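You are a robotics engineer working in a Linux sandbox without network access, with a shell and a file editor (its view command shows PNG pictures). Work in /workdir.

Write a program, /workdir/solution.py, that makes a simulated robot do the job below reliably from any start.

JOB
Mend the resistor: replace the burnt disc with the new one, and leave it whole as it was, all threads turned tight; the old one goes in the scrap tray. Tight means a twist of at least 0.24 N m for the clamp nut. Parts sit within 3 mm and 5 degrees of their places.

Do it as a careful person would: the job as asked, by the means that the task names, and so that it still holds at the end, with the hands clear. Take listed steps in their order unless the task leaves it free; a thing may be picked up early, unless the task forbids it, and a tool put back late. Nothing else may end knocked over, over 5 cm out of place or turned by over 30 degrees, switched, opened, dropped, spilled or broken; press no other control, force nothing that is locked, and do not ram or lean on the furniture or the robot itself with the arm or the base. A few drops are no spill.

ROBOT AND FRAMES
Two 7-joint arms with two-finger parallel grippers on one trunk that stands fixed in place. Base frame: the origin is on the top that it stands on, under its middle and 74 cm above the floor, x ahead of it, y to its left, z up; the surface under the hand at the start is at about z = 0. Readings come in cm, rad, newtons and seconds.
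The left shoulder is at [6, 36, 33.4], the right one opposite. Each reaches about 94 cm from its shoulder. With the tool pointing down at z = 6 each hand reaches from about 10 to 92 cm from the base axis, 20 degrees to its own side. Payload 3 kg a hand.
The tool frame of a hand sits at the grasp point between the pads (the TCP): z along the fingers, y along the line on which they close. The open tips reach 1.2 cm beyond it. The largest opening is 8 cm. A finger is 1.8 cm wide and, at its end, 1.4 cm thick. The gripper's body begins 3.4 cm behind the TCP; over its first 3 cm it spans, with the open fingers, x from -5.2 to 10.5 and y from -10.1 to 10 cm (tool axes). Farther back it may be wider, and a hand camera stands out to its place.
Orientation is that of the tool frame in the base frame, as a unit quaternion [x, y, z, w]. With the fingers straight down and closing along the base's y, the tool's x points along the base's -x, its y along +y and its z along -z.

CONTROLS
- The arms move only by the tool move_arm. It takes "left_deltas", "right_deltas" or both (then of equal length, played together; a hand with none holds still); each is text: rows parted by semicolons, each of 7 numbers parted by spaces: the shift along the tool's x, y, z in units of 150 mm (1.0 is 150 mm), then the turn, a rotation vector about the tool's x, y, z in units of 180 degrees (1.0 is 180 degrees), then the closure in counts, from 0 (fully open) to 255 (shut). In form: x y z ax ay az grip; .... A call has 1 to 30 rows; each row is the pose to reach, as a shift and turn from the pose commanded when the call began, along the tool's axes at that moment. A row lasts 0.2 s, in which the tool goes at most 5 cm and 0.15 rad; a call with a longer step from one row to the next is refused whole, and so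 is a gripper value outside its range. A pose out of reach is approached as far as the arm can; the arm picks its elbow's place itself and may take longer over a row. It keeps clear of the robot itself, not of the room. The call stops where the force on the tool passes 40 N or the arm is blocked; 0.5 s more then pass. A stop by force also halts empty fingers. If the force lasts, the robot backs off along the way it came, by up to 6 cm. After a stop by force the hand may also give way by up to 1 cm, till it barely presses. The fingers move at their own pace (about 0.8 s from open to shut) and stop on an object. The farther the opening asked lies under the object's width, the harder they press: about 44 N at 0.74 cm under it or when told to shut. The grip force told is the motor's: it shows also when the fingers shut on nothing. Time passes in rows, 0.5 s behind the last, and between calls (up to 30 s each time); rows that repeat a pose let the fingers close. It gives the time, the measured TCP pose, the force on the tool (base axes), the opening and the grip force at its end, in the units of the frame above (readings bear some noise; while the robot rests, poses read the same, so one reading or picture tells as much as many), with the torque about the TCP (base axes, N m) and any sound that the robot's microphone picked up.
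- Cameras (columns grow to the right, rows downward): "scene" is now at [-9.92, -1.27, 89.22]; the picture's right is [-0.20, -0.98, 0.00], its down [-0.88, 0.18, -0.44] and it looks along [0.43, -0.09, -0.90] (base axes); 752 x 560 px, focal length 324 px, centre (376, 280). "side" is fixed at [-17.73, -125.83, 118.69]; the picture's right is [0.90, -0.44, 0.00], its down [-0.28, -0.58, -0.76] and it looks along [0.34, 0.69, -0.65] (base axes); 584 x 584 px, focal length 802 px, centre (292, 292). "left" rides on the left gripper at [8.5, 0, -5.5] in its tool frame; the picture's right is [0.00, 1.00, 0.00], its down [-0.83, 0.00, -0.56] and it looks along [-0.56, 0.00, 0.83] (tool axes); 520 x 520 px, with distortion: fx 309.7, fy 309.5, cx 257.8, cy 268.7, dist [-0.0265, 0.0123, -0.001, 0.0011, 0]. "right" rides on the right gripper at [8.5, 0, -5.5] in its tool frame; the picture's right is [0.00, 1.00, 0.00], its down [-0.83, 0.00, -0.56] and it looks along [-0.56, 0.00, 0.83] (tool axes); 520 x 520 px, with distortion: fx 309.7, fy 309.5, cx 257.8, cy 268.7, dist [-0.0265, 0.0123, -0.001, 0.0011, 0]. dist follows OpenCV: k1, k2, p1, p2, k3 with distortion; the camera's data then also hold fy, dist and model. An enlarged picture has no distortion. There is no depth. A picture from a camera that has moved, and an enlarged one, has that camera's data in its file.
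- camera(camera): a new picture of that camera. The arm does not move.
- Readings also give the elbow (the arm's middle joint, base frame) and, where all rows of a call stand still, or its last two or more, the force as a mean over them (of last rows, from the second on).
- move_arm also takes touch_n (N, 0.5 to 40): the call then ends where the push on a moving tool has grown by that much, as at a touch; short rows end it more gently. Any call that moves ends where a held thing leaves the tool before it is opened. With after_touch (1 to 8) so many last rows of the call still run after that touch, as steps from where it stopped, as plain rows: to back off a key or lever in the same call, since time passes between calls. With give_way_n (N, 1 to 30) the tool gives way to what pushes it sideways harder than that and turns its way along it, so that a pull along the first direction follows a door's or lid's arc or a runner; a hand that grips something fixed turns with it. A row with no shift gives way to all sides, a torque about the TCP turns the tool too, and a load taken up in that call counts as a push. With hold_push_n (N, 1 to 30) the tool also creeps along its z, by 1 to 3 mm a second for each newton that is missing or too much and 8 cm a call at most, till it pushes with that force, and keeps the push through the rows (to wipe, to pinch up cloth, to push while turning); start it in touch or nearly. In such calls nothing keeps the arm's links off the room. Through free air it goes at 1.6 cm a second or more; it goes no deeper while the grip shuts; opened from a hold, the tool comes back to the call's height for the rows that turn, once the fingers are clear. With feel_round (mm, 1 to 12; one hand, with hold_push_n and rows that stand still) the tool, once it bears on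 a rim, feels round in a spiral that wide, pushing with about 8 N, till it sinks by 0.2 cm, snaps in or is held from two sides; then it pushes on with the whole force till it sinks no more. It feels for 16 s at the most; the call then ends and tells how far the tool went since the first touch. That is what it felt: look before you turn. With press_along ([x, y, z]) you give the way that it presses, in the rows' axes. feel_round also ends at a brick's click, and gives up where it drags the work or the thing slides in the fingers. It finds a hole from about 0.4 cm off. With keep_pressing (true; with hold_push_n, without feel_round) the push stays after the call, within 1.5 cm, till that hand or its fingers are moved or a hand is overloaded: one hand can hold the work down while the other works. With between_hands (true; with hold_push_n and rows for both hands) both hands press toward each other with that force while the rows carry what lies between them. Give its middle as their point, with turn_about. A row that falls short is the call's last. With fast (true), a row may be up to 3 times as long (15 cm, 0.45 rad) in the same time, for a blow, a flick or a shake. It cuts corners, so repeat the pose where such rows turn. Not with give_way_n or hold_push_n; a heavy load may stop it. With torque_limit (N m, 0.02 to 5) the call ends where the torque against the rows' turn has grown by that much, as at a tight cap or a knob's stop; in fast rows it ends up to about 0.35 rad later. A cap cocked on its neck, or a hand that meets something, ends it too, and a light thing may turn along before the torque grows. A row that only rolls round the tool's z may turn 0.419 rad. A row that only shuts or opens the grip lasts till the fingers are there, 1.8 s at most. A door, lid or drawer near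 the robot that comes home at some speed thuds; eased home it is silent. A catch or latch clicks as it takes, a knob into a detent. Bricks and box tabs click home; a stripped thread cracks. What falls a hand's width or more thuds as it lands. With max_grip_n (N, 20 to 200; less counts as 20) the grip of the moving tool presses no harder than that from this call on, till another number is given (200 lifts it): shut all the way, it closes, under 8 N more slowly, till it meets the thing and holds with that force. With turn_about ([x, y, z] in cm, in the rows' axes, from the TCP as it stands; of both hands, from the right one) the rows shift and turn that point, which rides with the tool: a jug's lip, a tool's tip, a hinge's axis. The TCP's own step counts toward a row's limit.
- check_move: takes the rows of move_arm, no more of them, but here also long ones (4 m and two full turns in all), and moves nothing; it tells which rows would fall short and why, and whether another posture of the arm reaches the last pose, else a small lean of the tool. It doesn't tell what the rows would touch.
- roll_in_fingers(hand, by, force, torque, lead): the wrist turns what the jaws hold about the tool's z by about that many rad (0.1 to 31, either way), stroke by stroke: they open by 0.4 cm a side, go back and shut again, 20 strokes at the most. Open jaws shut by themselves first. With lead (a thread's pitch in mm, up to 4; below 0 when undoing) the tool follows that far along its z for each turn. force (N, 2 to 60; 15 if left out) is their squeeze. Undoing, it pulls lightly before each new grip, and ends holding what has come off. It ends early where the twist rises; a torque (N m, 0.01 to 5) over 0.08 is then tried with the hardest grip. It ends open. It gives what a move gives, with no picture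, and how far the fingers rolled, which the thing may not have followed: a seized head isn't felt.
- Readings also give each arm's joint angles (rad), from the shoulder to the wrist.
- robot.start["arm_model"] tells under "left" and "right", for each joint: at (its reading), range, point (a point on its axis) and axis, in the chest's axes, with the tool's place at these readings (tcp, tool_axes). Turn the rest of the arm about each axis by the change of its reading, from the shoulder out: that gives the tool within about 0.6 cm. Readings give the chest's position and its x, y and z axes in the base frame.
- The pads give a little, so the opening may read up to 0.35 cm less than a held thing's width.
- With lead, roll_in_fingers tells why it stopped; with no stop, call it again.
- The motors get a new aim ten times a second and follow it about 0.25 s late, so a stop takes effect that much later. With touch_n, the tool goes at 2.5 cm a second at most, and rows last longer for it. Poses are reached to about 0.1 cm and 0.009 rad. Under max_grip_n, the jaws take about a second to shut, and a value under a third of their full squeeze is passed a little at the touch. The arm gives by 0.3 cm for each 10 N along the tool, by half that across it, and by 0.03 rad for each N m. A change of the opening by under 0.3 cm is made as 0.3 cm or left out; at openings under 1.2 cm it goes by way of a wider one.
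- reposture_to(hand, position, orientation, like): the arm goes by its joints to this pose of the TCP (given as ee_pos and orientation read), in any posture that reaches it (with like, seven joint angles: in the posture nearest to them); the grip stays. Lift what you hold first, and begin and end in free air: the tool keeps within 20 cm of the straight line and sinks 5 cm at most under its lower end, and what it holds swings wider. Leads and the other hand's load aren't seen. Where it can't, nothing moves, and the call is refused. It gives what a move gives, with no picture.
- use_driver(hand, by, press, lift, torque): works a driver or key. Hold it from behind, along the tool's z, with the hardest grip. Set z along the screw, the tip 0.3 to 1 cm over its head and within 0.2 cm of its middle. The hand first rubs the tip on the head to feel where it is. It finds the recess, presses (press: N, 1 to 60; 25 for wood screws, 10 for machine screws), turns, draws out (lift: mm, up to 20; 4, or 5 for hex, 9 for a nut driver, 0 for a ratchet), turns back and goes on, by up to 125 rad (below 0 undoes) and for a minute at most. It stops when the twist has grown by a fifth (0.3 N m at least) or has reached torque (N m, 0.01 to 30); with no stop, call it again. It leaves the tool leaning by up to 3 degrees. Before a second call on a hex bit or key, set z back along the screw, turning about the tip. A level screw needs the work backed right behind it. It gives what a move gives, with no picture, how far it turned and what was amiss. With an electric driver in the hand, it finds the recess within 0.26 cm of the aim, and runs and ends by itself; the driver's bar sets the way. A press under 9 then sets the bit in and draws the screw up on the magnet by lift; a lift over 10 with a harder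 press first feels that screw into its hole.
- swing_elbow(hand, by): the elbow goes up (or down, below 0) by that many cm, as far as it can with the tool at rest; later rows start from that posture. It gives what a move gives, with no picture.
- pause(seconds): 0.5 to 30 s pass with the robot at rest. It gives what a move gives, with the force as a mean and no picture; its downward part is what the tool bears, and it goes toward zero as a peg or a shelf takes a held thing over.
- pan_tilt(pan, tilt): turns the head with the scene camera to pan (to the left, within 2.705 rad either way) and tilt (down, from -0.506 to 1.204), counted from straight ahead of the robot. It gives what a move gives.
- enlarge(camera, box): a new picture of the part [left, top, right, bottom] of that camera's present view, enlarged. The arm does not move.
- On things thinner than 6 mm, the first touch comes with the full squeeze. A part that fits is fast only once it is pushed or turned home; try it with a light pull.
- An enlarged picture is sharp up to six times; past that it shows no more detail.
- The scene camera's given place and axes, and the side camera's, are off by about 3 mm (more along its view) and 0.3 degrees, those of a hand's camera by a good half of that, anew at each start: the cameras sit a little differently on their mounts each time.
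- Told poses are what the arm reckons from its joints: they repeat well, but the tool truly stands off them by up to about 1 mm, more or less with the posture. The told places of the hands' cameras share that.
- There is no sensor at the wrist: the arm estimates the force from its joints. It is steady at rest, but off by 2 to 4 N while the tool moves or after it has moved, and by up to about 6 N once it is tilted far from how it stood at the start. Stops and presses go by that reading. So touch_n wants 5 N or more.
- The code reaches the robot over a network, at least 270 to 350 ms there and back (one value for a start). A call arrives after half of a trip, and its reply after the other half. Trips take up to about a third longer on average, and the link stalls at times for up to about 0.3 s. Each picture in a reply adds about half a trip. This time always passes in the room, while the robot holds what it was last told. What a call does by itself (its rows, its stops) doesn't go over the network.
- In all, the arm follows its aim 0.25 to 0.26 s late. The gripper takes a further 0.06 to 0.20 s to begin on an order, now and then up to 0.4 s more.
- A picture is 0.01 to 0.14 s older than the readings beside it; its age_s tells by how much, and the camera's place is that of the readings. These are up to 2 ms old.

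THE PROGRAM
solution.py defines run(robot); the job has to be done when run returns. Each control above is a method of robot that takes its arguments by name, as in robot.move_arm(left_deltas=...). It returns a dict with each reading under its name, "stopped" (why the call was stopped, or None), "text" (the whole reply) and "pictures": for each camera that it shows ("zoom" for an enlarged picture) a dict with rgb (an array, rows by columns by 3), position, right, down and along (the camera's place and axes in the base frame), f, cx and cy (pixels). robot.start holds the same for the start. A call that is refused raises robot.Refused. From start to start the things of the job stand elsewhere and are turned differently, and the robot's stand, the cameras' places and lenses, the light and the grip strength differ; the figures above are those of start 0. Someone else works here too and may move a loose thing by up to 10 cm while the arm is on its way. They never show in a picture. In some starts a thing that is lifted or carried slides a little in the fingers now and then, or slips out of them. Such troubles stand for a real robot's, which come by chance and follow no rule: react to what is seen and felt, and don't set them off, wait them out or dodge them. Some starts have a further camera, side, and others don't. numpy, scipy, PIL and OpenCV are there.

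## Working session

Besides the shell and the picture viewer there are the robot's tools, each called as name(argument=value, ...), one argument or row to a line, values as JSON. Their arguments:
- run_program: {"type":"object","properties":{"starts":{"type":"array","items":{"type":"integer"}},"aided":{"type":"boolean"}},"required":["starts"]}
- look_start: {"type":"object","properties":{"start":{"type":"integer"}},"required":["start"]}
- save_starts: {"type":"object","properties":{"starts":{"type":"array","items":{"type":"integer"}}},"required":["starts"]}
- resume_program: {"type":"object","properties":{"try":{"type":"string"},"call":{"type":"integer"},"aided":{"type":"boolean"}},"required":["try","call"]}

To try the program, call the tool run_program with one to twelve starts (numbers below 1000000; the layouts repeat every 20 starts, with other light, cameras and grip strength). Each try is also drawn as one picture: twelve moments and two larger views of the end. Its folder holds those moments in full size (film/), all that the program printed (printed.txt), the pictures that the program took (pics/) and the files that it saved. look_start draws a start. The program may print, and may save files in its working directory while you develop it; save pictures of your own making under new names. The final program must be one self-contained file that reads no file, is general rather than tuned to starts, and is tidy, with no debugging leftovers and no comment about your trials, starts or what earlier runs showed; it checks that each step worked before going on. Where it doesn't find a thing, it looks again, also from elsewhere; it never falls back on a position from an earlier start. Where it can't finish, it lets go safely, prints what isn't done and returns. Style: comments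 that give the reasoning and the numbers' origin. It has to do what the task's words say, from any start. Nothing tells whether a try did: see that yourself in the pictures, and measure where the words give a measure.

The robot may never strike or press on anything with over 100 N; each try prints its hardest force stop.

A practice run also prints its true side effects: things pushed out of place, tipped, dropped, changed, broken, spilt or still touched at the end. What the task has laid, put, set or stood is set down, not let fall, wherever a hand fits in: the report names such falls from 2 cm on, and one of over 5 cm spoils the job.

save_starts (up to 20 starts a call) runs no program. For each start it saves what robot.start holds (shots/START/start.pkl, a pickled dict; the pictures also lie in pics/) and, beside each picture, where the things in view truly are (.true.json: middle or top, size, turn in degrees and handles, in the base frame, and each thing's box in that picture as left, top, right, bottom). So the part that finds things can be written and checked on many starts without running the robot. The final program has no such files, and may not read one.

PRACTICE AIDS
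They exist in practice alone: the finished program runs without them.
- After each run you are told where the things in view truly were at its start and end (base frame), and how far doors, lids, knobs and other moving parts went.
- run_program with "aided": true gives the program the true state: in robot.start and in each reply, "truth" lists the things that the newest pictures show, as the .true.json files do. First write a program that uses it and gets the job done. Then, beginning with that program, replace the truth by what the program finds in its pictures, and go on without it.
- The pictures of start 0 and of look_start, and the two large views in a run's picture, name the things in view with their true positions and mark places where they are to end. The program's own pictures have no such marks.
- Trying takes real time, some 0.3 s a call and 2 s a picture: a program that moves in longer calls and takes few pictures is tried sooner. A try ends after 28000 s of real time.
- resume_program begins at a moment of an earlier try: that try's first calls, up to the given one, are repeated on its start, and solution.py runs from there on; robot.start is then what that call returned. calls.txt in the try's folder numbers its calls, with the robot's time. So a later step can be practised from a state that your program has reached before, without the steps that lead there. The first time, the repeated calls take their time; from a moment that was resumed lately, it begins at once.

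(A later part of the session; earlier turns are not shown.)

```bash
cd /workdir && wc -l src/*.py && cat src/a_head.py src/b_vision.py
```

```text
   98 src/a_head.py
  269 src/b_vision.py
  155 src/c_plan.py
  155 src/d_arm.py
  600 src/e_job.py
   35 src/t_check.py
   12 src/t_escape.py
   16 src/t_fake.py
   26 src/t_feel.py
   28 src/t_pop.py
   27 src/t_probe.py
   15 src/t_twist.py
   81 src/z_dev.py
 1517 total
"""Replace the burnt disc of the pulse resistor.

The nut is undone, the parts above the burnt disc are lifted off the rod and set on the mat, the
burnt disc goes into the scrap tray, and the new disc and the other parts go back in their order.
The head camera finds things to about a centimetre. The hand cameras then measure them to a few
tenths of a millimetre, by fitting each part's known outline to the edges in the picture.

Lengths are in cm, in the base frame. Angles of the tool (yaw, lean) are in degrees.
"""
from contextlib import suppress
from dataclasses import dataclass

import cv2
import numpy as np
from scipy.spatial.transform import Rotation

UP = np.array([0.0, 0.0, 1.0])


class Setback(Exception):
    """A step did not work; it is tried again after a new look at everything."""


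class Trouble(Exception):
    """The job cannot go on."""


# ----------------------------------------------------------------------------------------------
# The things of the job. Sizes are those of the parts, as measured in close-up pictures.
# ----------------------------------------------------------------------------------------------

@dataclass(frozen=True)
class Kind:
    """A round part. Heights count from its underside."""
    radius: float
    height: float
    drums: tuple     # its solid body, as cylinders (radius, from height, to height)
    rings: tuple     # the circles that show as edges (radius, height)
    colour: str      # of its flat faces; the rims mirror the mat
    hold: float      # TCP height of an upright hand: the fingertips stay off what lies under it

    @property
    def shape(self):
        return self.drums, self.rings


BORE = 0.55
NUT = Kind(1.66, 1.9, ((1.0, 0.0, 0.5), (1.66, 0.5, 1.9)),      # a 12-sided knob on a collar
           ((1.66, 0.5), (1.66, 1.9), (0.41, 1.9)), "dark", 1.65)
PLATE = Kind(2.0, 1.2, ((2.0, 0.0, 1.2),), ((2.0, 0.0), (2.0, 1.2), (BORE, 1.2)), "brass", 1.45)
FIN = Kind(2.72, 1.4, ((2.72, 0.0, 1.4),), ((2.72, 0.0), (2.72, 1.4), (BORE, 1.4)), "grey", 1.45)
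DISC_BODY = ((2.2, 0.1, 2.1), (2.1, 0.0, 2.2))                  # its edges are chamfered by 1 mm
DISC_EDGES = ((2.2, 0.1), (2.2, 2.1), (2.1, 2.2), (BORE, 2.2))
DISC = Kind(2.2, 2.2, DISC_BODY, DISC_EDGES, "grey", 2.15)
BURNT = Kind(2.2, 2.2, DISC_BODY, DISC_EDGES, "dark", 2.15)

SEAT = 5.0                                            # the stack begins this high, on the insulator
ROD_TOP = 17.1
ROD = ((0.5, SEAT, 15.3), (0.36, 15.3, ROD_TOP))      # a sleeve, then an M8 stud
STUD_TIP = ((0.4, ROD_TOP - 0.12), (0.3, ROD_TOP))    # the two edges of its chamfer
PITCH = 0.125
FOOT, TRAY, DISH = (10.0, 13.0, 1.0), (12.0, 13.0, 3.0), (12.0, 13.0, 1.6)   # depth, width, height
LEAFLET = (13.5, 42.0, 26.5)                          # an A3 sheet that leans back by its depth
MAT_COLOUR = np.array([70.0, 100.0, 80.0])            # as the cameras show it in plain light


def unit(vector):
    return vector / np.linalg.norm(vector, axis=-1, keepdims=True)


def heading(degrees):
    return np.array([np.cos(np.radians(degrees)), np.sin(np.radians(degrees)), 0.0])


def circle(radius):
    return radius * np.array([heading(degrees) for degrees in range(0, 360, 10)])


def turned(degrees):
    """The matrix of a turn about the upright."""
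    return Rotation.from_rotvec(UP * np.radians(degrees)).as_matrix()


def flat(point):
    return np.array([point[0], point[1], 0.0])


def grid(reach, step):
    """Level offsets on a square grid, out to this reach."""
    line = np.arange(-round(reach / step), round(reach / step) + 1) * step
    x, y = np.meshgrid(line, line, indexing="ij")
    return np.stack([x.ravel(), y.ravel(), np.zeros(x.size)], axis=1)


def on_mat(points):
    """Which points lie on the working part of the mat: clear of the robot's pole and the edges."""
    x, y = points[..., 0], points[..., 1]
    return (x > -5) & (x < 70) & (np.abs(y) < 58) & (np.hypot(x, y) > 11)
# ----------------------------------------------------------------------------------------------
# Seeing
# ----------------------------------------------------------------------------------------------

GOOD_FIT = 0.7     # true fits have an edge on 0.9 of their outline, false ones on under 0.6


class View:
    """An enlarged picture (these have no distortion) with its camera."""

    def __init__(self, picture, shift=0.0, gain=1.0):
        # The mat tells the light's strength and tint; where little of it shows, the given gain holds.
        rgb = np.asarray(picture["rgb"], float)
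        greenish = (rgb[..., 1] > 1.15 * rgb[..., 0]) & (rgb[..., 1] > 1.05 * rgb[..., 2])
        self.gain = MAT_COLOUR / np.median(rgb[greenish], axis=0) if greenish.mean() > 0.15 else gain
        self.rgb = (rgb * self.gain).astype(np.float32)
        self.eye = np.asarray(picture["position"], float) + shift
        self.axes = np.array([picture["right"], picture["down"], picture["along"]], float)
        self.f = picture["f"]
        self.centre = np.array([picture["cx"], picture["cy"]]) - 0.5
        self.size = np.array(self.rgb.shape[1::-1])
        self._blurred = {}

    def pixels(self, points):
        local = (points - self.eye) @ self.axes.T
        return self.centre + self.f * local[..., :2] / np.maximum(local[..., 2:], 0.1)

    def scale(self, point):
        """Pixels per cm at this point."""
        return self.f / max((point - self.eye) @ self.axes[2], 1.0)

    def shows(self, pixels):
        return np.all((pixels >= 2) & (pixels <= self.size - 3), axis=-1)

    def box_round(self, point, radius):
        """The part of this picture to enlarge; beyond six times there is no more detail."""
        half = self.size * np.clip(radius * self.scale(point) / self.size[1], 1 / 12, 1 / 2)
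        middle = np.clip(self.pixels(point), half, self.size - half)
        return np.rint(np.r_[middle - half, middle + half]).astype(int).tolist()

    def read(self, image, pixels):
        column, row = np.moveaxis(np.clip(np.rint(pixels), 0, self.size - 1).astype(int), -1, 0)
        return image[row, column]

    def share_of(self, colour, points):
        return has_colour(self.read(self.rgb, self.pixels(points)), colour).mean()

    def tones(self, blur):
        """The blurred logarithm of the colours: its steps are the same in dim and bright light."""
        blur = round(max(blur, 1.0) * 2) / 2
        if blur not in self._blurred:
            self._blurred[blur] = cv2.GaussianBlur(np.log(self.rgb + 15), (0, 0), blur)
        return self._blurred[blur], blur


def has_colour(rgb, name):
    """Colour classes by channel ratios, which shadows leave nearly unchanged."""
    r, g, b = np.moveaxis(np.asarray(rgb, float) + 4, -1, 0)
    top, low = np.maximum(np.maximum(r, g), b), np.minimum(np.minimum(r, g), b)
    mat = (g > 1.22 * r) & (g > 1.02 * b)
    return {"mat": mat,
            "red": r > 2.0 * g,
            "brass": (r > 1.6 * b) & (g > 1.35 * b) & (r < 2.0 * g) & ~mat,
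            "grey": (top < 1.45 * low) & (top > 75) & ~mat,
            "white": (top < 1.4 * low) & (low > 120),
            "dark": (top < 92) & ~mat}[name]


def frame_about(axis):
    """A rotation matrix whose third column is this axis."""
    first = unit(np.cross(np.eye(3)[np.argmin(np.abs(axis))], axis))
    return np.stack([first, np.cross(axis, first), axis], axis=1)


def in_sight(points, eye, drums):
    """Which points no drum hides from the eye; all in the drums' own frame."""
    ray = eye - points
    rise = np.where(np.abs(ray[:, 2]) < 1e-6, 1e-6, ray[:, 2])
    nearest = -np.sum(points[:, :2] * ray[:, :2], 1) / (np.sum(ray[:, :2] ** 2, 1) + 1e-9)
    seen = np.ones(len(points), bool)
    for radius, low, high in drums:
        # The drum is shrunk by 0.2 mm, so that it does not hide the points on its own skin.
        ends = np.sort([(low + 0.02 - points[:, 2]) / rise, (high - 0.02 - points[:, 2]) / rise], 0)
        first, last = np.maximum(ends[0], 0), np.minimum(ends[1], 1)
        closest = points[:, :2] + np.clip(nearest, first, last)[:, None] * ray[:, :2]
        seen &= (first >= last) | (np.hypot(*closest.T) > radius - 0.02)
    return seen


def outline(shape, base, axis, eye, spacing=0.15):
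    """Points and tangents along those edges of a round body that the eye can see."""
    drums, rings = shape
    frame = frame_about(axis)
    eye = (eye - base) @ frame
    points, tangents = [], []
    for radius, z in rings:
        a = np.linspace(0, 2 * np.pi, int(2 * np.pi * max(radius, 0.9) / spacing), endpoint=False)
        points.append(np.stack([radius * np.cos(a), radius * np.sin(a), np.full_like(a, z)], 1))
        tangents.append(np.stack([-np.sin(a), np.cos(a), np.zeros_like(a)], 1))
    away, bearing = np.hypot(eye[0], eye[1]), np.arctan2(eye[1], eye[0])
    steepness = away / np.linalg.norm(eye - UP * rings[-1][1])
    for radius, low, high in drums:
        if away > radius + 1 and radius > 1:
            z = np.arange(low + 0.2, high - 0.15, spacing / steepness)
            for a in bearing + np.array([-1, 1]) * np.arccos(radius / away):
                points.append(np.outer(z, UP) + radius * np.array([np.cos(a), np.sin(a), 0]))
                tangents.append(np.tile(UP, (len(z), 1)))
    points, tangents = np.vstack(points), np.vstack(tangents)
    seen = in_sight(points, eye, drums)
    return base + points[seen] @ frame.T, tangents[seen] @ frame.T


def across_edge(view, points, tangents):
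    along = unit(view.pixels(points + 0.01 * tangents) - view.pixels(points) + 1e-9)
    return np.stack([-along[:, 1], along[:, 0]], axis=1)


def edge_scores(view, shape, base, axis, offsets, step):
    """For each offset of the body, how well the picture's edges run along its outline (0 to 1)."""
    points, tangents = outline(shape, base, axis, view.eye, spacing=0.3)
    tones, blur = view.tones(0.6 * step * view.scale(points.mean(0)))
    pixels = view.pixels(points + offsets[:, None])

    def step_along(direction):
        ahead, behind = (view.read(tones, pixels + s * blur * direction) for s in (1, -1))
        return np.linalg.norm(ahead - behind, axis=-1)

    # Busy print has steps in all directions; a true edge has none along itself.
    normal = across_edge(view, points, tangents)
    contrast = np.maximum(step_along(normal) - step_along(normal[:, ::-1] * [1, -1]), 0)
    shown = view.shows(pixels)
    return np.sum(shown * contrast / (contrast + 0.15), 1) / np.maximum(shown.sum(1), len(points) / 2)


def nearest_edges(view, pixels, normal, window):
    """How many pixels along each normal the likeliest edge lies, and whether there is one."""
    tones, blur = view.tones(window / 6)
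    ticks = np.arange(-int(window) - 2, int(window) + 3)
    line = (pixels[:, None] + ticks[:, None] * normal[:, None]).astype(np.float32)
    profile = cv2.remap(tones, line, None, cv2.INTER_LINEAR, borderMode=cv2.BORDER_REPLICATE)
    slope = np.linalg.norm(np.gradient(profile, axis=1), axis=-1) * (blur + 1)
    before, here, after = slope[:, :-2], slope[:, 1:-1], slope[:, 2:]
    merit = (here >= before) * (here > after) * (here > 0.04) * here / (here + 0.1)
    merit = merit * np.exp(-(ticks[1:-1] / window) ** 2)
    pick = np.arange(len(pixels)), merit.argmax(1)
    bend = before[pick] - 2 * here[pick] + after[pick] - 1e-9
    return ticks[1:-1][pick[1]] + 0.5 * (before[pick] - after[pick]) / bend, merit[pick] > 0


@dataclass
class Fit:
    base: np.ndarray      # middle of the underside
    axis: np.ndarray
    share: float          # of the outline that has an edge on it


def refine(view, shape, base, axis, height_doubt, hinge=None):
    """Draw the outline onto the picture's edges: robust least squares in a narrowing window.

    The body may shift freely in the level plane, by about height_doubt upward, and, where a hinge
    direction is given, tip about that.
    """
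    start, tipped, top = base, 0.0, shape[1][-1][1]
    for window_cm in (0.25, 0.18, 0.12, 0.09, 0.06, 0.05, 0.04):
        points, tangents = outline(shape, base, axis, view.eye)
        shown = view.shows(view.pixels(points))
        if shown.sum() < 40:
            return Fit(base, axis, 0.0)
        points, tangents = points[shown], tangents[shown]
        pivot, pixels = base + top * axis, view.pixels(points)
        scale = view.scale(pivot)
        window = max(window_cm * scale, 2.0)
        normal = across_edge(view, points, tangents)
        miss, found = nearest_edges(view, pixels, normal, window)
        motions = [*np.eye(3), np.zeros(3) if hinge is None else np.cross(hinge, points - pivot)]
        rates = np.stack([np.sum((view.pixels(points + 0.01 * m) - pixels) * normal, 1) / 0.01
                          for m in motions], axis=1)
        # Neighbouring edge points err together, so each counts as if it were 1 mm uncertain.
        prior = (0.1 * scale / np.array([5.0, 5.0, height_doubt, 0.15])) ** 2
        so_far, change = np.r_[base - start, tipped], np.zeros(4)
        for _ in range(4):
            weight = found / (1 + (3 * (miss - rates @ change) / window) ** 2) ** 2
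            change = np.linalg.solve((rates.T * weight) @ rates + np.diag(prior),
                                     (rates.T * weight) @ miss - prior * so_far)
        if hinge is not None:
            axis, tipped = Rotation.from_rotvec(hinge * change[3]).apply(axis), tipped + change[3]
        base = pivot + change[:3] - top * axis
    on_edge = found & (np.abs(miss - rates @ change) < max(0.04 * scale, 1.0))
    return Fit(base, axis, on_edge.mean())


def fit_near(view, shape, base, reach, height_doubt=0.1, axis=UP):
    """The best fits of a body within reach of this place, the likeliest first."""
    step = 0.3
    tiles = grid(max(reach - 2, 0), 5.0)      # the outline changes little within one tile
    offsets = grid(min(reach, 2.4), step)
    peaks = []
    for tile in base + tiles:
        if view.shows(view.pixels(tile + axis * shape[1][-1][1])):
            scores = edge_scores(view, shape, tile, axis, offsets, step)
            for _ in range(2):
                best = offsets[scores.argmax()]
                peaks.append((scores.max(), tile + best))
                scores = scores * (np.linalg.norm(offsets - best, axis=1) > 1.5 * step)
    peaks.sort(key=lambda peak: -peak[0])
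    fits = [refine(view, shape, place, axis, height_doubt) for _, place in peaks[:3 + int(reach / 2)]]
    if fits and height_doubt > 0.1:
        # Nearer or farther along the line of sight, the outline can catch on the wrong edges.
        best = max(fits, key=lambda fit: fit.share).base
        sight = unit(best + axis * shape[1][-1][1] - view.eye)
        fits += [refine(view, shape, best + sight * by, axis, height_doubt)
                 for by in (-0.6, -0.3, 0.3, 0.6)]
    return sorted(fits, key=lambda fit: -fit.share)


def face_of(kind, base):
    """Points on the upper face of a part."""
    return base + UP * kind.height + circle(0.7 * kind.radius)


def fits_of(view, kind, near, reach, height_doubt):
    """Where parts of this kind lie within reach of this place, the likeliest first."""
    return [fit.base for fit in fit_near(view, kind.shape, near, reach, height_doubt)
            if fit.share > GOOD_FIT and view.share_of(kind.colour, face_of(kind, fit.base)) > 0.5]


def rectangle(depth, width, z):
    """Points round a level rectangle."""
    ticks = np.linspace(-0.5, 0.5, 6)
    border = [(a, b) for a in ticks for b in ticks if max(abs(a), abs(b)) == 0.5]
    return np.array([(a * depth, b * width, z) for a, b in border])


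def box_marks(size, colour):
    """Its colour just inside a box's outline, and mat just outside."""
    depth, width, height = size
    inside = [rectangle(depth - inset, width - inset, height / 2) for inset in (1.4, 4.0)]
    return (np.vstack(inside), colour), (rectangle(depth + 2, width + 2, height / 2), "mat")


def leaflet_marks():
    """Paper on the leaning sheet, and mat before its foot and beside its lower half."""
    depth, width, height = LEAFLET

    def on_sheet(ups, acrosses):
        return [((u - 0.5) * depth, a * width, u * height) for u in ups for a in acrosses]

    across = np.linspace(-0.48, 0.48, 9)
    before = [(-depth / 2 - 1.0, a * width, 0) for a in across]
    return ((np.array(on_sheet((0.03, 0.25, 0.5, 0.95), across)), "white"),
            (np.array(before + on_sheet((0.05, 0.15, 0.25, 0.35), (-0.525, 0.525))), "mat"))


def match_marks(view, marks, near, reach):
    """Where on the mat, and how turned, the marks best meet their colours; and how well (0 to 1)."""
    layers = [cv2.GaussianBlur(has_colour(view.rgb, name).astype(np.float32), (0, 0),
                               0.4 * view.scale(near)) for _, name in marks]
    yaw, turn = 0.0, 90.0
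    for step, turn_step in ((1.5, 10.0), (0.5, 3.0), (0.2, 1.0)):
        places, yaws = near + grid(reach, step), yaw + np.arange(-turn, turn + 0.1, turn_step)
        places = places[on_mat(places)]
        scores = np.ones((len(yaws), len(places)))
        for score, angle in zip(scores, yaws):
            for (points, _), layer in zip(marks, layers):
                pixels = view.pixels(places[:, None] + points @ turned(angle).T)
                score *= np.mean(view.read(layer, pixels) * view.shows(pixels), axis=1)
        row, column = np.unravel_index(scores.argmax(), scores.shape)
        near, yaw, reach, turn = places[column], yaws[row], 1.5 * step, turn_step
    return near, yaw, scores.max()
```

```bash
cd /workdir && cat src/c_plan.py src/d_arm.py
```

```text
# ----------------------------------------------------------------------------------------------
# Planning: from which side the hand comes
# ----------------------------------------------------------------------------------------------

TRAVEL = 22.5      # TCP height on the way: a held disc then passes 2.8 cm over the nut


@dataclass(frozen=True)
class Pose:
    """At lean 0 the fingers point down; with lean the hand tips toward its yaw, camera uppermost."""
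    point: np.ndarray
    yaw: float
    lean: float = 0.0

    @property
    def axes(self):
        return Rotation.from_euler("ZY", [self.yaw, 180 + self.lean], degrees=True).as_matrix()

    def at(self, point):
        return Pose(point, self.yaw, self.lean)

    def at_height(self, z):
        return self.at(flat(self.point) + z * UP)

    def above(self, rise):
        return self.at(self.point + rise * UP)

    def toward(self, other, share):
        return Pose(self.point + share * (other.point - self.point),
                    self.yaw + share * (other.yaw - self.yaw),
                    self.lean + share * (other.lean - self.lean))


def route(start, goal):
    """The corners of the way to a pose: up, across over everything on the mat, and down."""
    return [pose.at_height(max(pose.point[2], TRAVEL)) for pose in (start, goal)] + [goal]


def waypoints(start, goal):
    """The same way in steps short enough to be checked."""
    up, across, _ = route(start, goal)
    return [up.toward(across, k / 8) for k in range(9)] + [across.toward(goal, 0.5), goal]


@dataclass
class Solid:
    """An upright box or round post that the hand has to keep clear of."""
    centre: np.ndarray        # of its underside
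    yaw: float
    size: tuple               # depth, width, height
    radius: float = 0.0       # added on all sides: a post is a box of no depth and width
    hollow: bool = False      # only its walls count

    def level_gap(self, points):
        beyond = np.abs((points - self.centre) @ turned(self.yaw))[..., :2] - np.array(self.size[:2]) / 2
        return np.linalg.norm(np.maximum(beyond, 0), axis=-1) + np.minimum(beyond.max(-1), 0) - self.radius

    def gap(self, points):
        level = self.level_gap(points)
        if self.hollow:
            level = np.abs(level + 0.2) - 0.2
        half = self.size[2] / 2
        beyond = np.stack([level, np.abs(points[..., 2] - self.centre[2] - half) - half], axis=-1)
        return np.linalg.norm(np.maximum(beyond, 0), axis=-1) + np.minimum(beyond.max(-1), 0)


def post(centre, radius, height):
    return Solid(np.asarray(centre, float), 0.0, (0.0, 0.0, height), radius)


def leaflet_solids(centre, yaw):
    """The leaning sheet as a flight of steps with a margin; its stand ends 6 cm behind its top."""
    depth, width, height = LEAFLET
    return [Solid(centre + heading(yaw) * (3 + low * depth / 2) + UP * low * height, yaw,
                  ((1 - low) * depth + 6, width, height / 8), radius=1.5)
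            for low in np.arange(8) / 8]


def hand_balls(opening):
    """The hand as balls (x, y, z, radius) in the tool frame, from its given sizes and pictures."""
    fingers = [(0, side * (opening / 2 + out), z, radius)
               for side in (-1, 1) for out, z, radius in ((0.7, 0.2, 1.0), (1.2, -2.0, 1.4))]
    palm = [(x, y, -4.6, 1.2) for x in (-1, 1) for y in np.linspace(-9, 9, 9)]
    ridge = [(x, y, z, 1.05) for x, z in ((-2.9, -4.8), (-4.4, -5.2))      # opposite the camera
             for y in np.linspace(-7, 7, 9)]
    body = [(0, y, -8.5, 3.2) for y in np.linspace(-7, 7, 5)]
    camera = [(8.8, 0, -6.2, 2.3), (5.5, 0, -9.0, 2.0)]
    wrist = [(0, 0, z, 4.6) for z in (-13, -17, -21, -25)]
    return np.array(fingers + palm + ridge + body + camera + wrist, float)


class Linkage:
    """The arm's joints, worked out for many postures at once."""

    def __init__(self, start, side):
        self.model = {key: np.array(value, float) for key, value in start["arm_model"][side].items()}
        self.chest = np.array(start["chest position"], float), np.array(start["chest axes"], float).T

    def forward(self, angles):
        """The TCP, the tool's axes, and each joint's point and axis."""
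        shift, turn = (np.repeat([part], len(angles), axis=0) for part in self.chest)
        joints, axes = [], []
        for point, axis, change in zip(self.model["point"], unit(self.model["axis"]),
                                       (angles - self.model["at"]).T):
            joints.append(shift + turn @ point)
            axes.append(turn @ axis)
            turn = turn @ Rotation.from_rotvec(np.outer(change, axis)).as_matrix()
            shift = joints[-1] - turn @ point
        return (shift + turn @ self.model["tcp"], turn @ self.model["tool_axes"].T,
                np.stack(joints, axis=1), np.stack(axes, axis=1))

    def leeway(self, angles):
        """How far each joint is from its nearer stop, in rad."""
        low, high = self.model["range"].T
        return np.minimum(angles - low, high - angles)

    def reach(self, angles, points, tools):
        """Damped least squares toward these poses; gives the angles and the miss in cm."""
        lever = 30.0      # cm per rad, to weigh turns against shifts
        low, high = self.model["range"].T
        for _ in range(12):
            tcp, tool, joints, axes = self.forward(angles)
            twist = Rotation.from_matrix(tools @ tool.transpose(0, 2, 1)).as_rotvec()
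            error = np.hstack([(points - tcp) / lever, twist])[..., None]
            rates = np.dstack([np.cross(axes, tcp[:, None] - joints) / lever, axes]).transpose(0, 2, 1)
            inverse = np.linalg.solve(rates @ rates.transpose(0, 2, 1) + 1e-3 * np.eye(6),
                                      rates).transpose(0, 2, 1)
            # The spare freedom goes to keeping off the stops and keeping the elbow up.
            wish = 0.2 * np.sign(low + high - 2 * angles) * np.exp(-4 * self.leeway(angles))
            wish[:, 2] -= 0.05 * angles[:, 2]
            change = wish + (inverse @ (error - rates @ wish[..., None]))[..., 0]
            change /= np.maximum(np.abs(change).max(axis=1, keepdims=True) / 0.2, 1)
            angles = np.clip(angles + change, low, high)
        return angles, lever * np.linalg.norm(error[..., 0], axis=1)

    def rehearse(self, angles, ways, opening, solids):
        """For each way (a list of poses): the least gap to any solid, and the least leeway."""
        angles = np.tile(angles, (len(ways), 1))
        balls = hand_balls(opening)
        # The forearm is 12 cm thick, and the arm may put it 2 cm from where it is reckoned here.
        radii = np.r_[balls[:, 3], np.full(3, 8.0)]
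        gap, leeway = np.full((2, len(ways)), np.inf)
        for poses in zip(*ways):
            points = np.array([pose.point for pose in poses])
            tools = np.array([pose.axes for pose in poses])
            angles, miss = self.reach(angles, points, tools)
            elbow, wrist = self.forward(angles)[2][:, (3, 5)].transpose(1, 0, 2)
            forearm = np.stack([wrist + share * (elbow - wrist) for share in (0, 0.25, 0.5)], axis=1)
            centres = np.hstack([points[:, None] + balls[:, :3] @ tools.transpose(0, 2, 1), forearm])
            gaps = [(solid.gap(centres) - radii).min(axis=1) for solid in solids]
            gap = np.min([gap, forearm[..., 2].min(axis=1) - radii[-1], *gaps], axis=0)
            leeway = np.minimum(leeway, np.where(miss < 1.0, self.leeway(angles).min(axis=1), -1))
        return gap, leeway


# ----------------------------------------------------------------------------------------------
# Moving
# ----------------------------------------------------------------------------------------------

ROW_SHIFT, ROW_TURN, ROW_ROLL = 4.5, 0.135, 0.4     # cm and rad: a little under the limits of a row
CALL_ROWS = 23                                      # keeps the turn of one call under 180 degrees
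TOUCH = 6.0                                         # N: above the 2 to 4 N by which the reading errs
GIVE = 0.03                                         # cm for each N along the tool
STILL = (0, 0, 0), (0, 0, 0)                        # a row without shift or turn


class Arm:
    """One arm with its gripper and hand camera."""

    def __init__(self, robot, side):
        self.robot, self.side, self.reply = robot, side, robot.start
        self.linkage = Linkage(robot.start, side)
        self.shoulder = self.linkage.model["point"][0]
        self.first_view = View(robot.start["pictures"][side])
        self.first_point, self.first_axes = self.point, self.axes
        self.first_angles = self.reading("joint angles")
        self.camera_error = np.zeros(3)      # in the tool frame: by this it sees things out of place
        self.camera_gain = self.first_view.gain
        self.opening = float(self.reading("gripper_width"))
        self.held_width = 0.0

    def reading(self, name):
        return np.array(self.reply[f"{self.side}_{name}"], float)

    @property
    def point(self):
        return self.reading("ee_pos")

    @property
    def axes(self):
        return Rotation.from_quat(self.reading("orientation")).as_matrix()

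    def bearing(self, point):
        """The direction from the shoulder to a point, in degrees."""
        x, y, _ = point - self.shoulder
        return np.degrees(np.arctan2(y, x))

    @property
    def pose(self):
        """The measured pose. Its yaw counts on past 180 degrees: the last joint tells how far."""
        model, (_, across, along) = self.linkage.model, self.axes.T
        wrist = self.reading("joint angles")[6] * (model["axis"][6] @ model["tool_axes"][2])
        roughly = self.bearing(self.point) - np.degrees(wrist)
        yaw = roughly + (np.degrees(np.arctan2(-across[0], across[1])) - roughly + 180) % 360 - 180
        return Pose(self.point, yaw, np.degrees(np.arctan2(-along @ heading(yaw), -along[2])))

    def rows_to(self, poses):
        """These poses as rows: a shift in cm and a turn in rad, along the tool's present axes."""
        point, axes, turn, rows = self.point, self.axes, np.zeros(3), []
        for pose in poses:
            # Past half a turn, the rotation vector has to grow on instead of flipping over.
            short = Rotation.from_matrix(axes.T @ pose.axes).as_rotvec()
            long = short - 2 * np.pi * unit(short + 1e-12)
            turn = short if np.linalg.norm(short - turn) < np.linalg.norm(long - turn) else long
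            rows.append(((pose.point - point) @ axes, turn))
        return rows

    def deltas(self, rows):
        closure = round(255 * max(1 - self.opening / 8, 0))
        lines = [" ".join(f"{n:.5f}" for n in (*np.divide(shift, 15), *np.divide(turn, np.pi)))
                 for shift, turn in rows]
        return {f"{self.side}_deltas": "; ".join(f"{line} {closure}" for line in lines)}

    def can_follow(self, poses):
        """Whether the joints allow this way, and it keeps clear of the robot itself."""
        return "fall short" not in self.robot.check_move(**self.deltas(self.rows_to(poses)))["text"]

    def play(self, rows, **options):
        """Run rows; True unless an asked touch or twist ended them."""
        self.reply = self.robot.move_arm(**self.deltas(rows), **options)
        if self.reading("gripper_width") < self.held_width - 0.8:
            self.held_width = 0.0
            raise Setback("the part slipped out of the fingers")
        if self.reply["stopped"] and not options:
            raise Setback(f"the arm was stopped ({self.reply['stopped']})")
        return not self.reply["stopped"]

    def move(self, *goals, step=ROW_SHIFT, **options):
        """Go straight through these poses; True unless an asked touch ended the move."""
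        goals = list(goals)
        while goals:
            poses = [self.pose]
            while goals and len(poses) <= CALL_ROWS:
                last, goal, room = poses[-1], goals[0], CALL_ROWS + 1 - len(poses)
                turn = np.radians(np.hypot(goal.yaw - last.yaw, goal.lean - last.lean))
                count = int(max(np.linalg.norm(goal.point - last.point) / step, turn / ROW_TURN)) + 1
                poses += [last.toward(goal, (row + 1) / count) for row in range(min(count, room))]
                if count <= room:
                    goals.pop(0)
            if not self.play(self.rows_to(poses[1:]), **options):
                return False
            if not options and np.linalg.norm(self.point - poses[-1].point) > 1.0:
                raise Setback("the arm fell short of a pose")
        return True

    def travel(self, goal):
        self.move(*route(self.pose, goal))

    def get_up(self):
        """Rise by feel; where the folded arm bars the way, step away from the shoulder and go on."""
        for _ in range(4):
            pose = self.pose
            untouched = self.move(pose.at_height(max(pose.point[2], TRAVEL)), touch_n=TOUCH)
            if self.point[2] > TRAVEL - 2:
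                return
            if untouched:
                self.move(self.pose.at(self.point + 2 * heading(self.bearing(self.point))), touch_n=TOUCH)

    def reposture(self, goal):
        """Go to this pose by the joints, in the posture that the arm began in, if that can be done."""
        with suppress(self.robot.Refused):
            self.reply = self.robot.reposture_to(
                hand=self.side, position=goal.point.tolist(), like=self.first_angles.tolist(),
                orientation=Rotation.from_matrix(goal.axes).as_quat().tolist())

    def roll(self, degrees, step=ROW_ROLL, wait=0, **options):
        """Turn about the fingers' own direction; pointing down, above 0 is anticlockwise."""
        angle = np.radians(degrees)
        count = int(abs(angle) / step) + 1
        turns = [-angle * max(row, 0) / count for row in range(-wait, count + 1)]
        return self.play([((0, 0, 0), (0, 0, turn)) for turn in turns], **options)

    def ease_off(self):
        """End a downward push, so that the hand does not sink when the fingers open."""
        self.play([((0, 0, -GIVE * max(self.reading("force")[2], 0)), (0, 0, 0))])

    def feel_for_hole(self):
        """Press the held part straight down, and spiral round until it slides on."""
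        self.play([STILL, STILL], hold_push_n=8, feel_round=4, press_along=(-UP @ self.axes).tolist())

    def open(self, width):
        self.opening, self.held_width = width, 0.0
        self.play([STILL])

    def grip(self, width):
        """Shut the fingers; True if they stop on a thing of this width (the pads give a little)."""
        self.open(0.0)
        if -0.5 < self.reading("gripper_width") - width < 0.2:
            self.held_width = width
        return self.held_width > 0

    def look(self, point, radius):
        """An enlarged picture of what lies within this radius of a point."""
        as_at_first = self.first_point + self.first_axes @ ((point - self.point) @ self.axes)
        reply = self.robot.enlarge(camera=self.side, box=self.first_view.box_round(as_at_first, radius))
        view = View(reply["pictures"]["zoom"], -self.axes @ self.camera_error, self.camera_gain)
        self.camera_gain = view.gain
        return view
```

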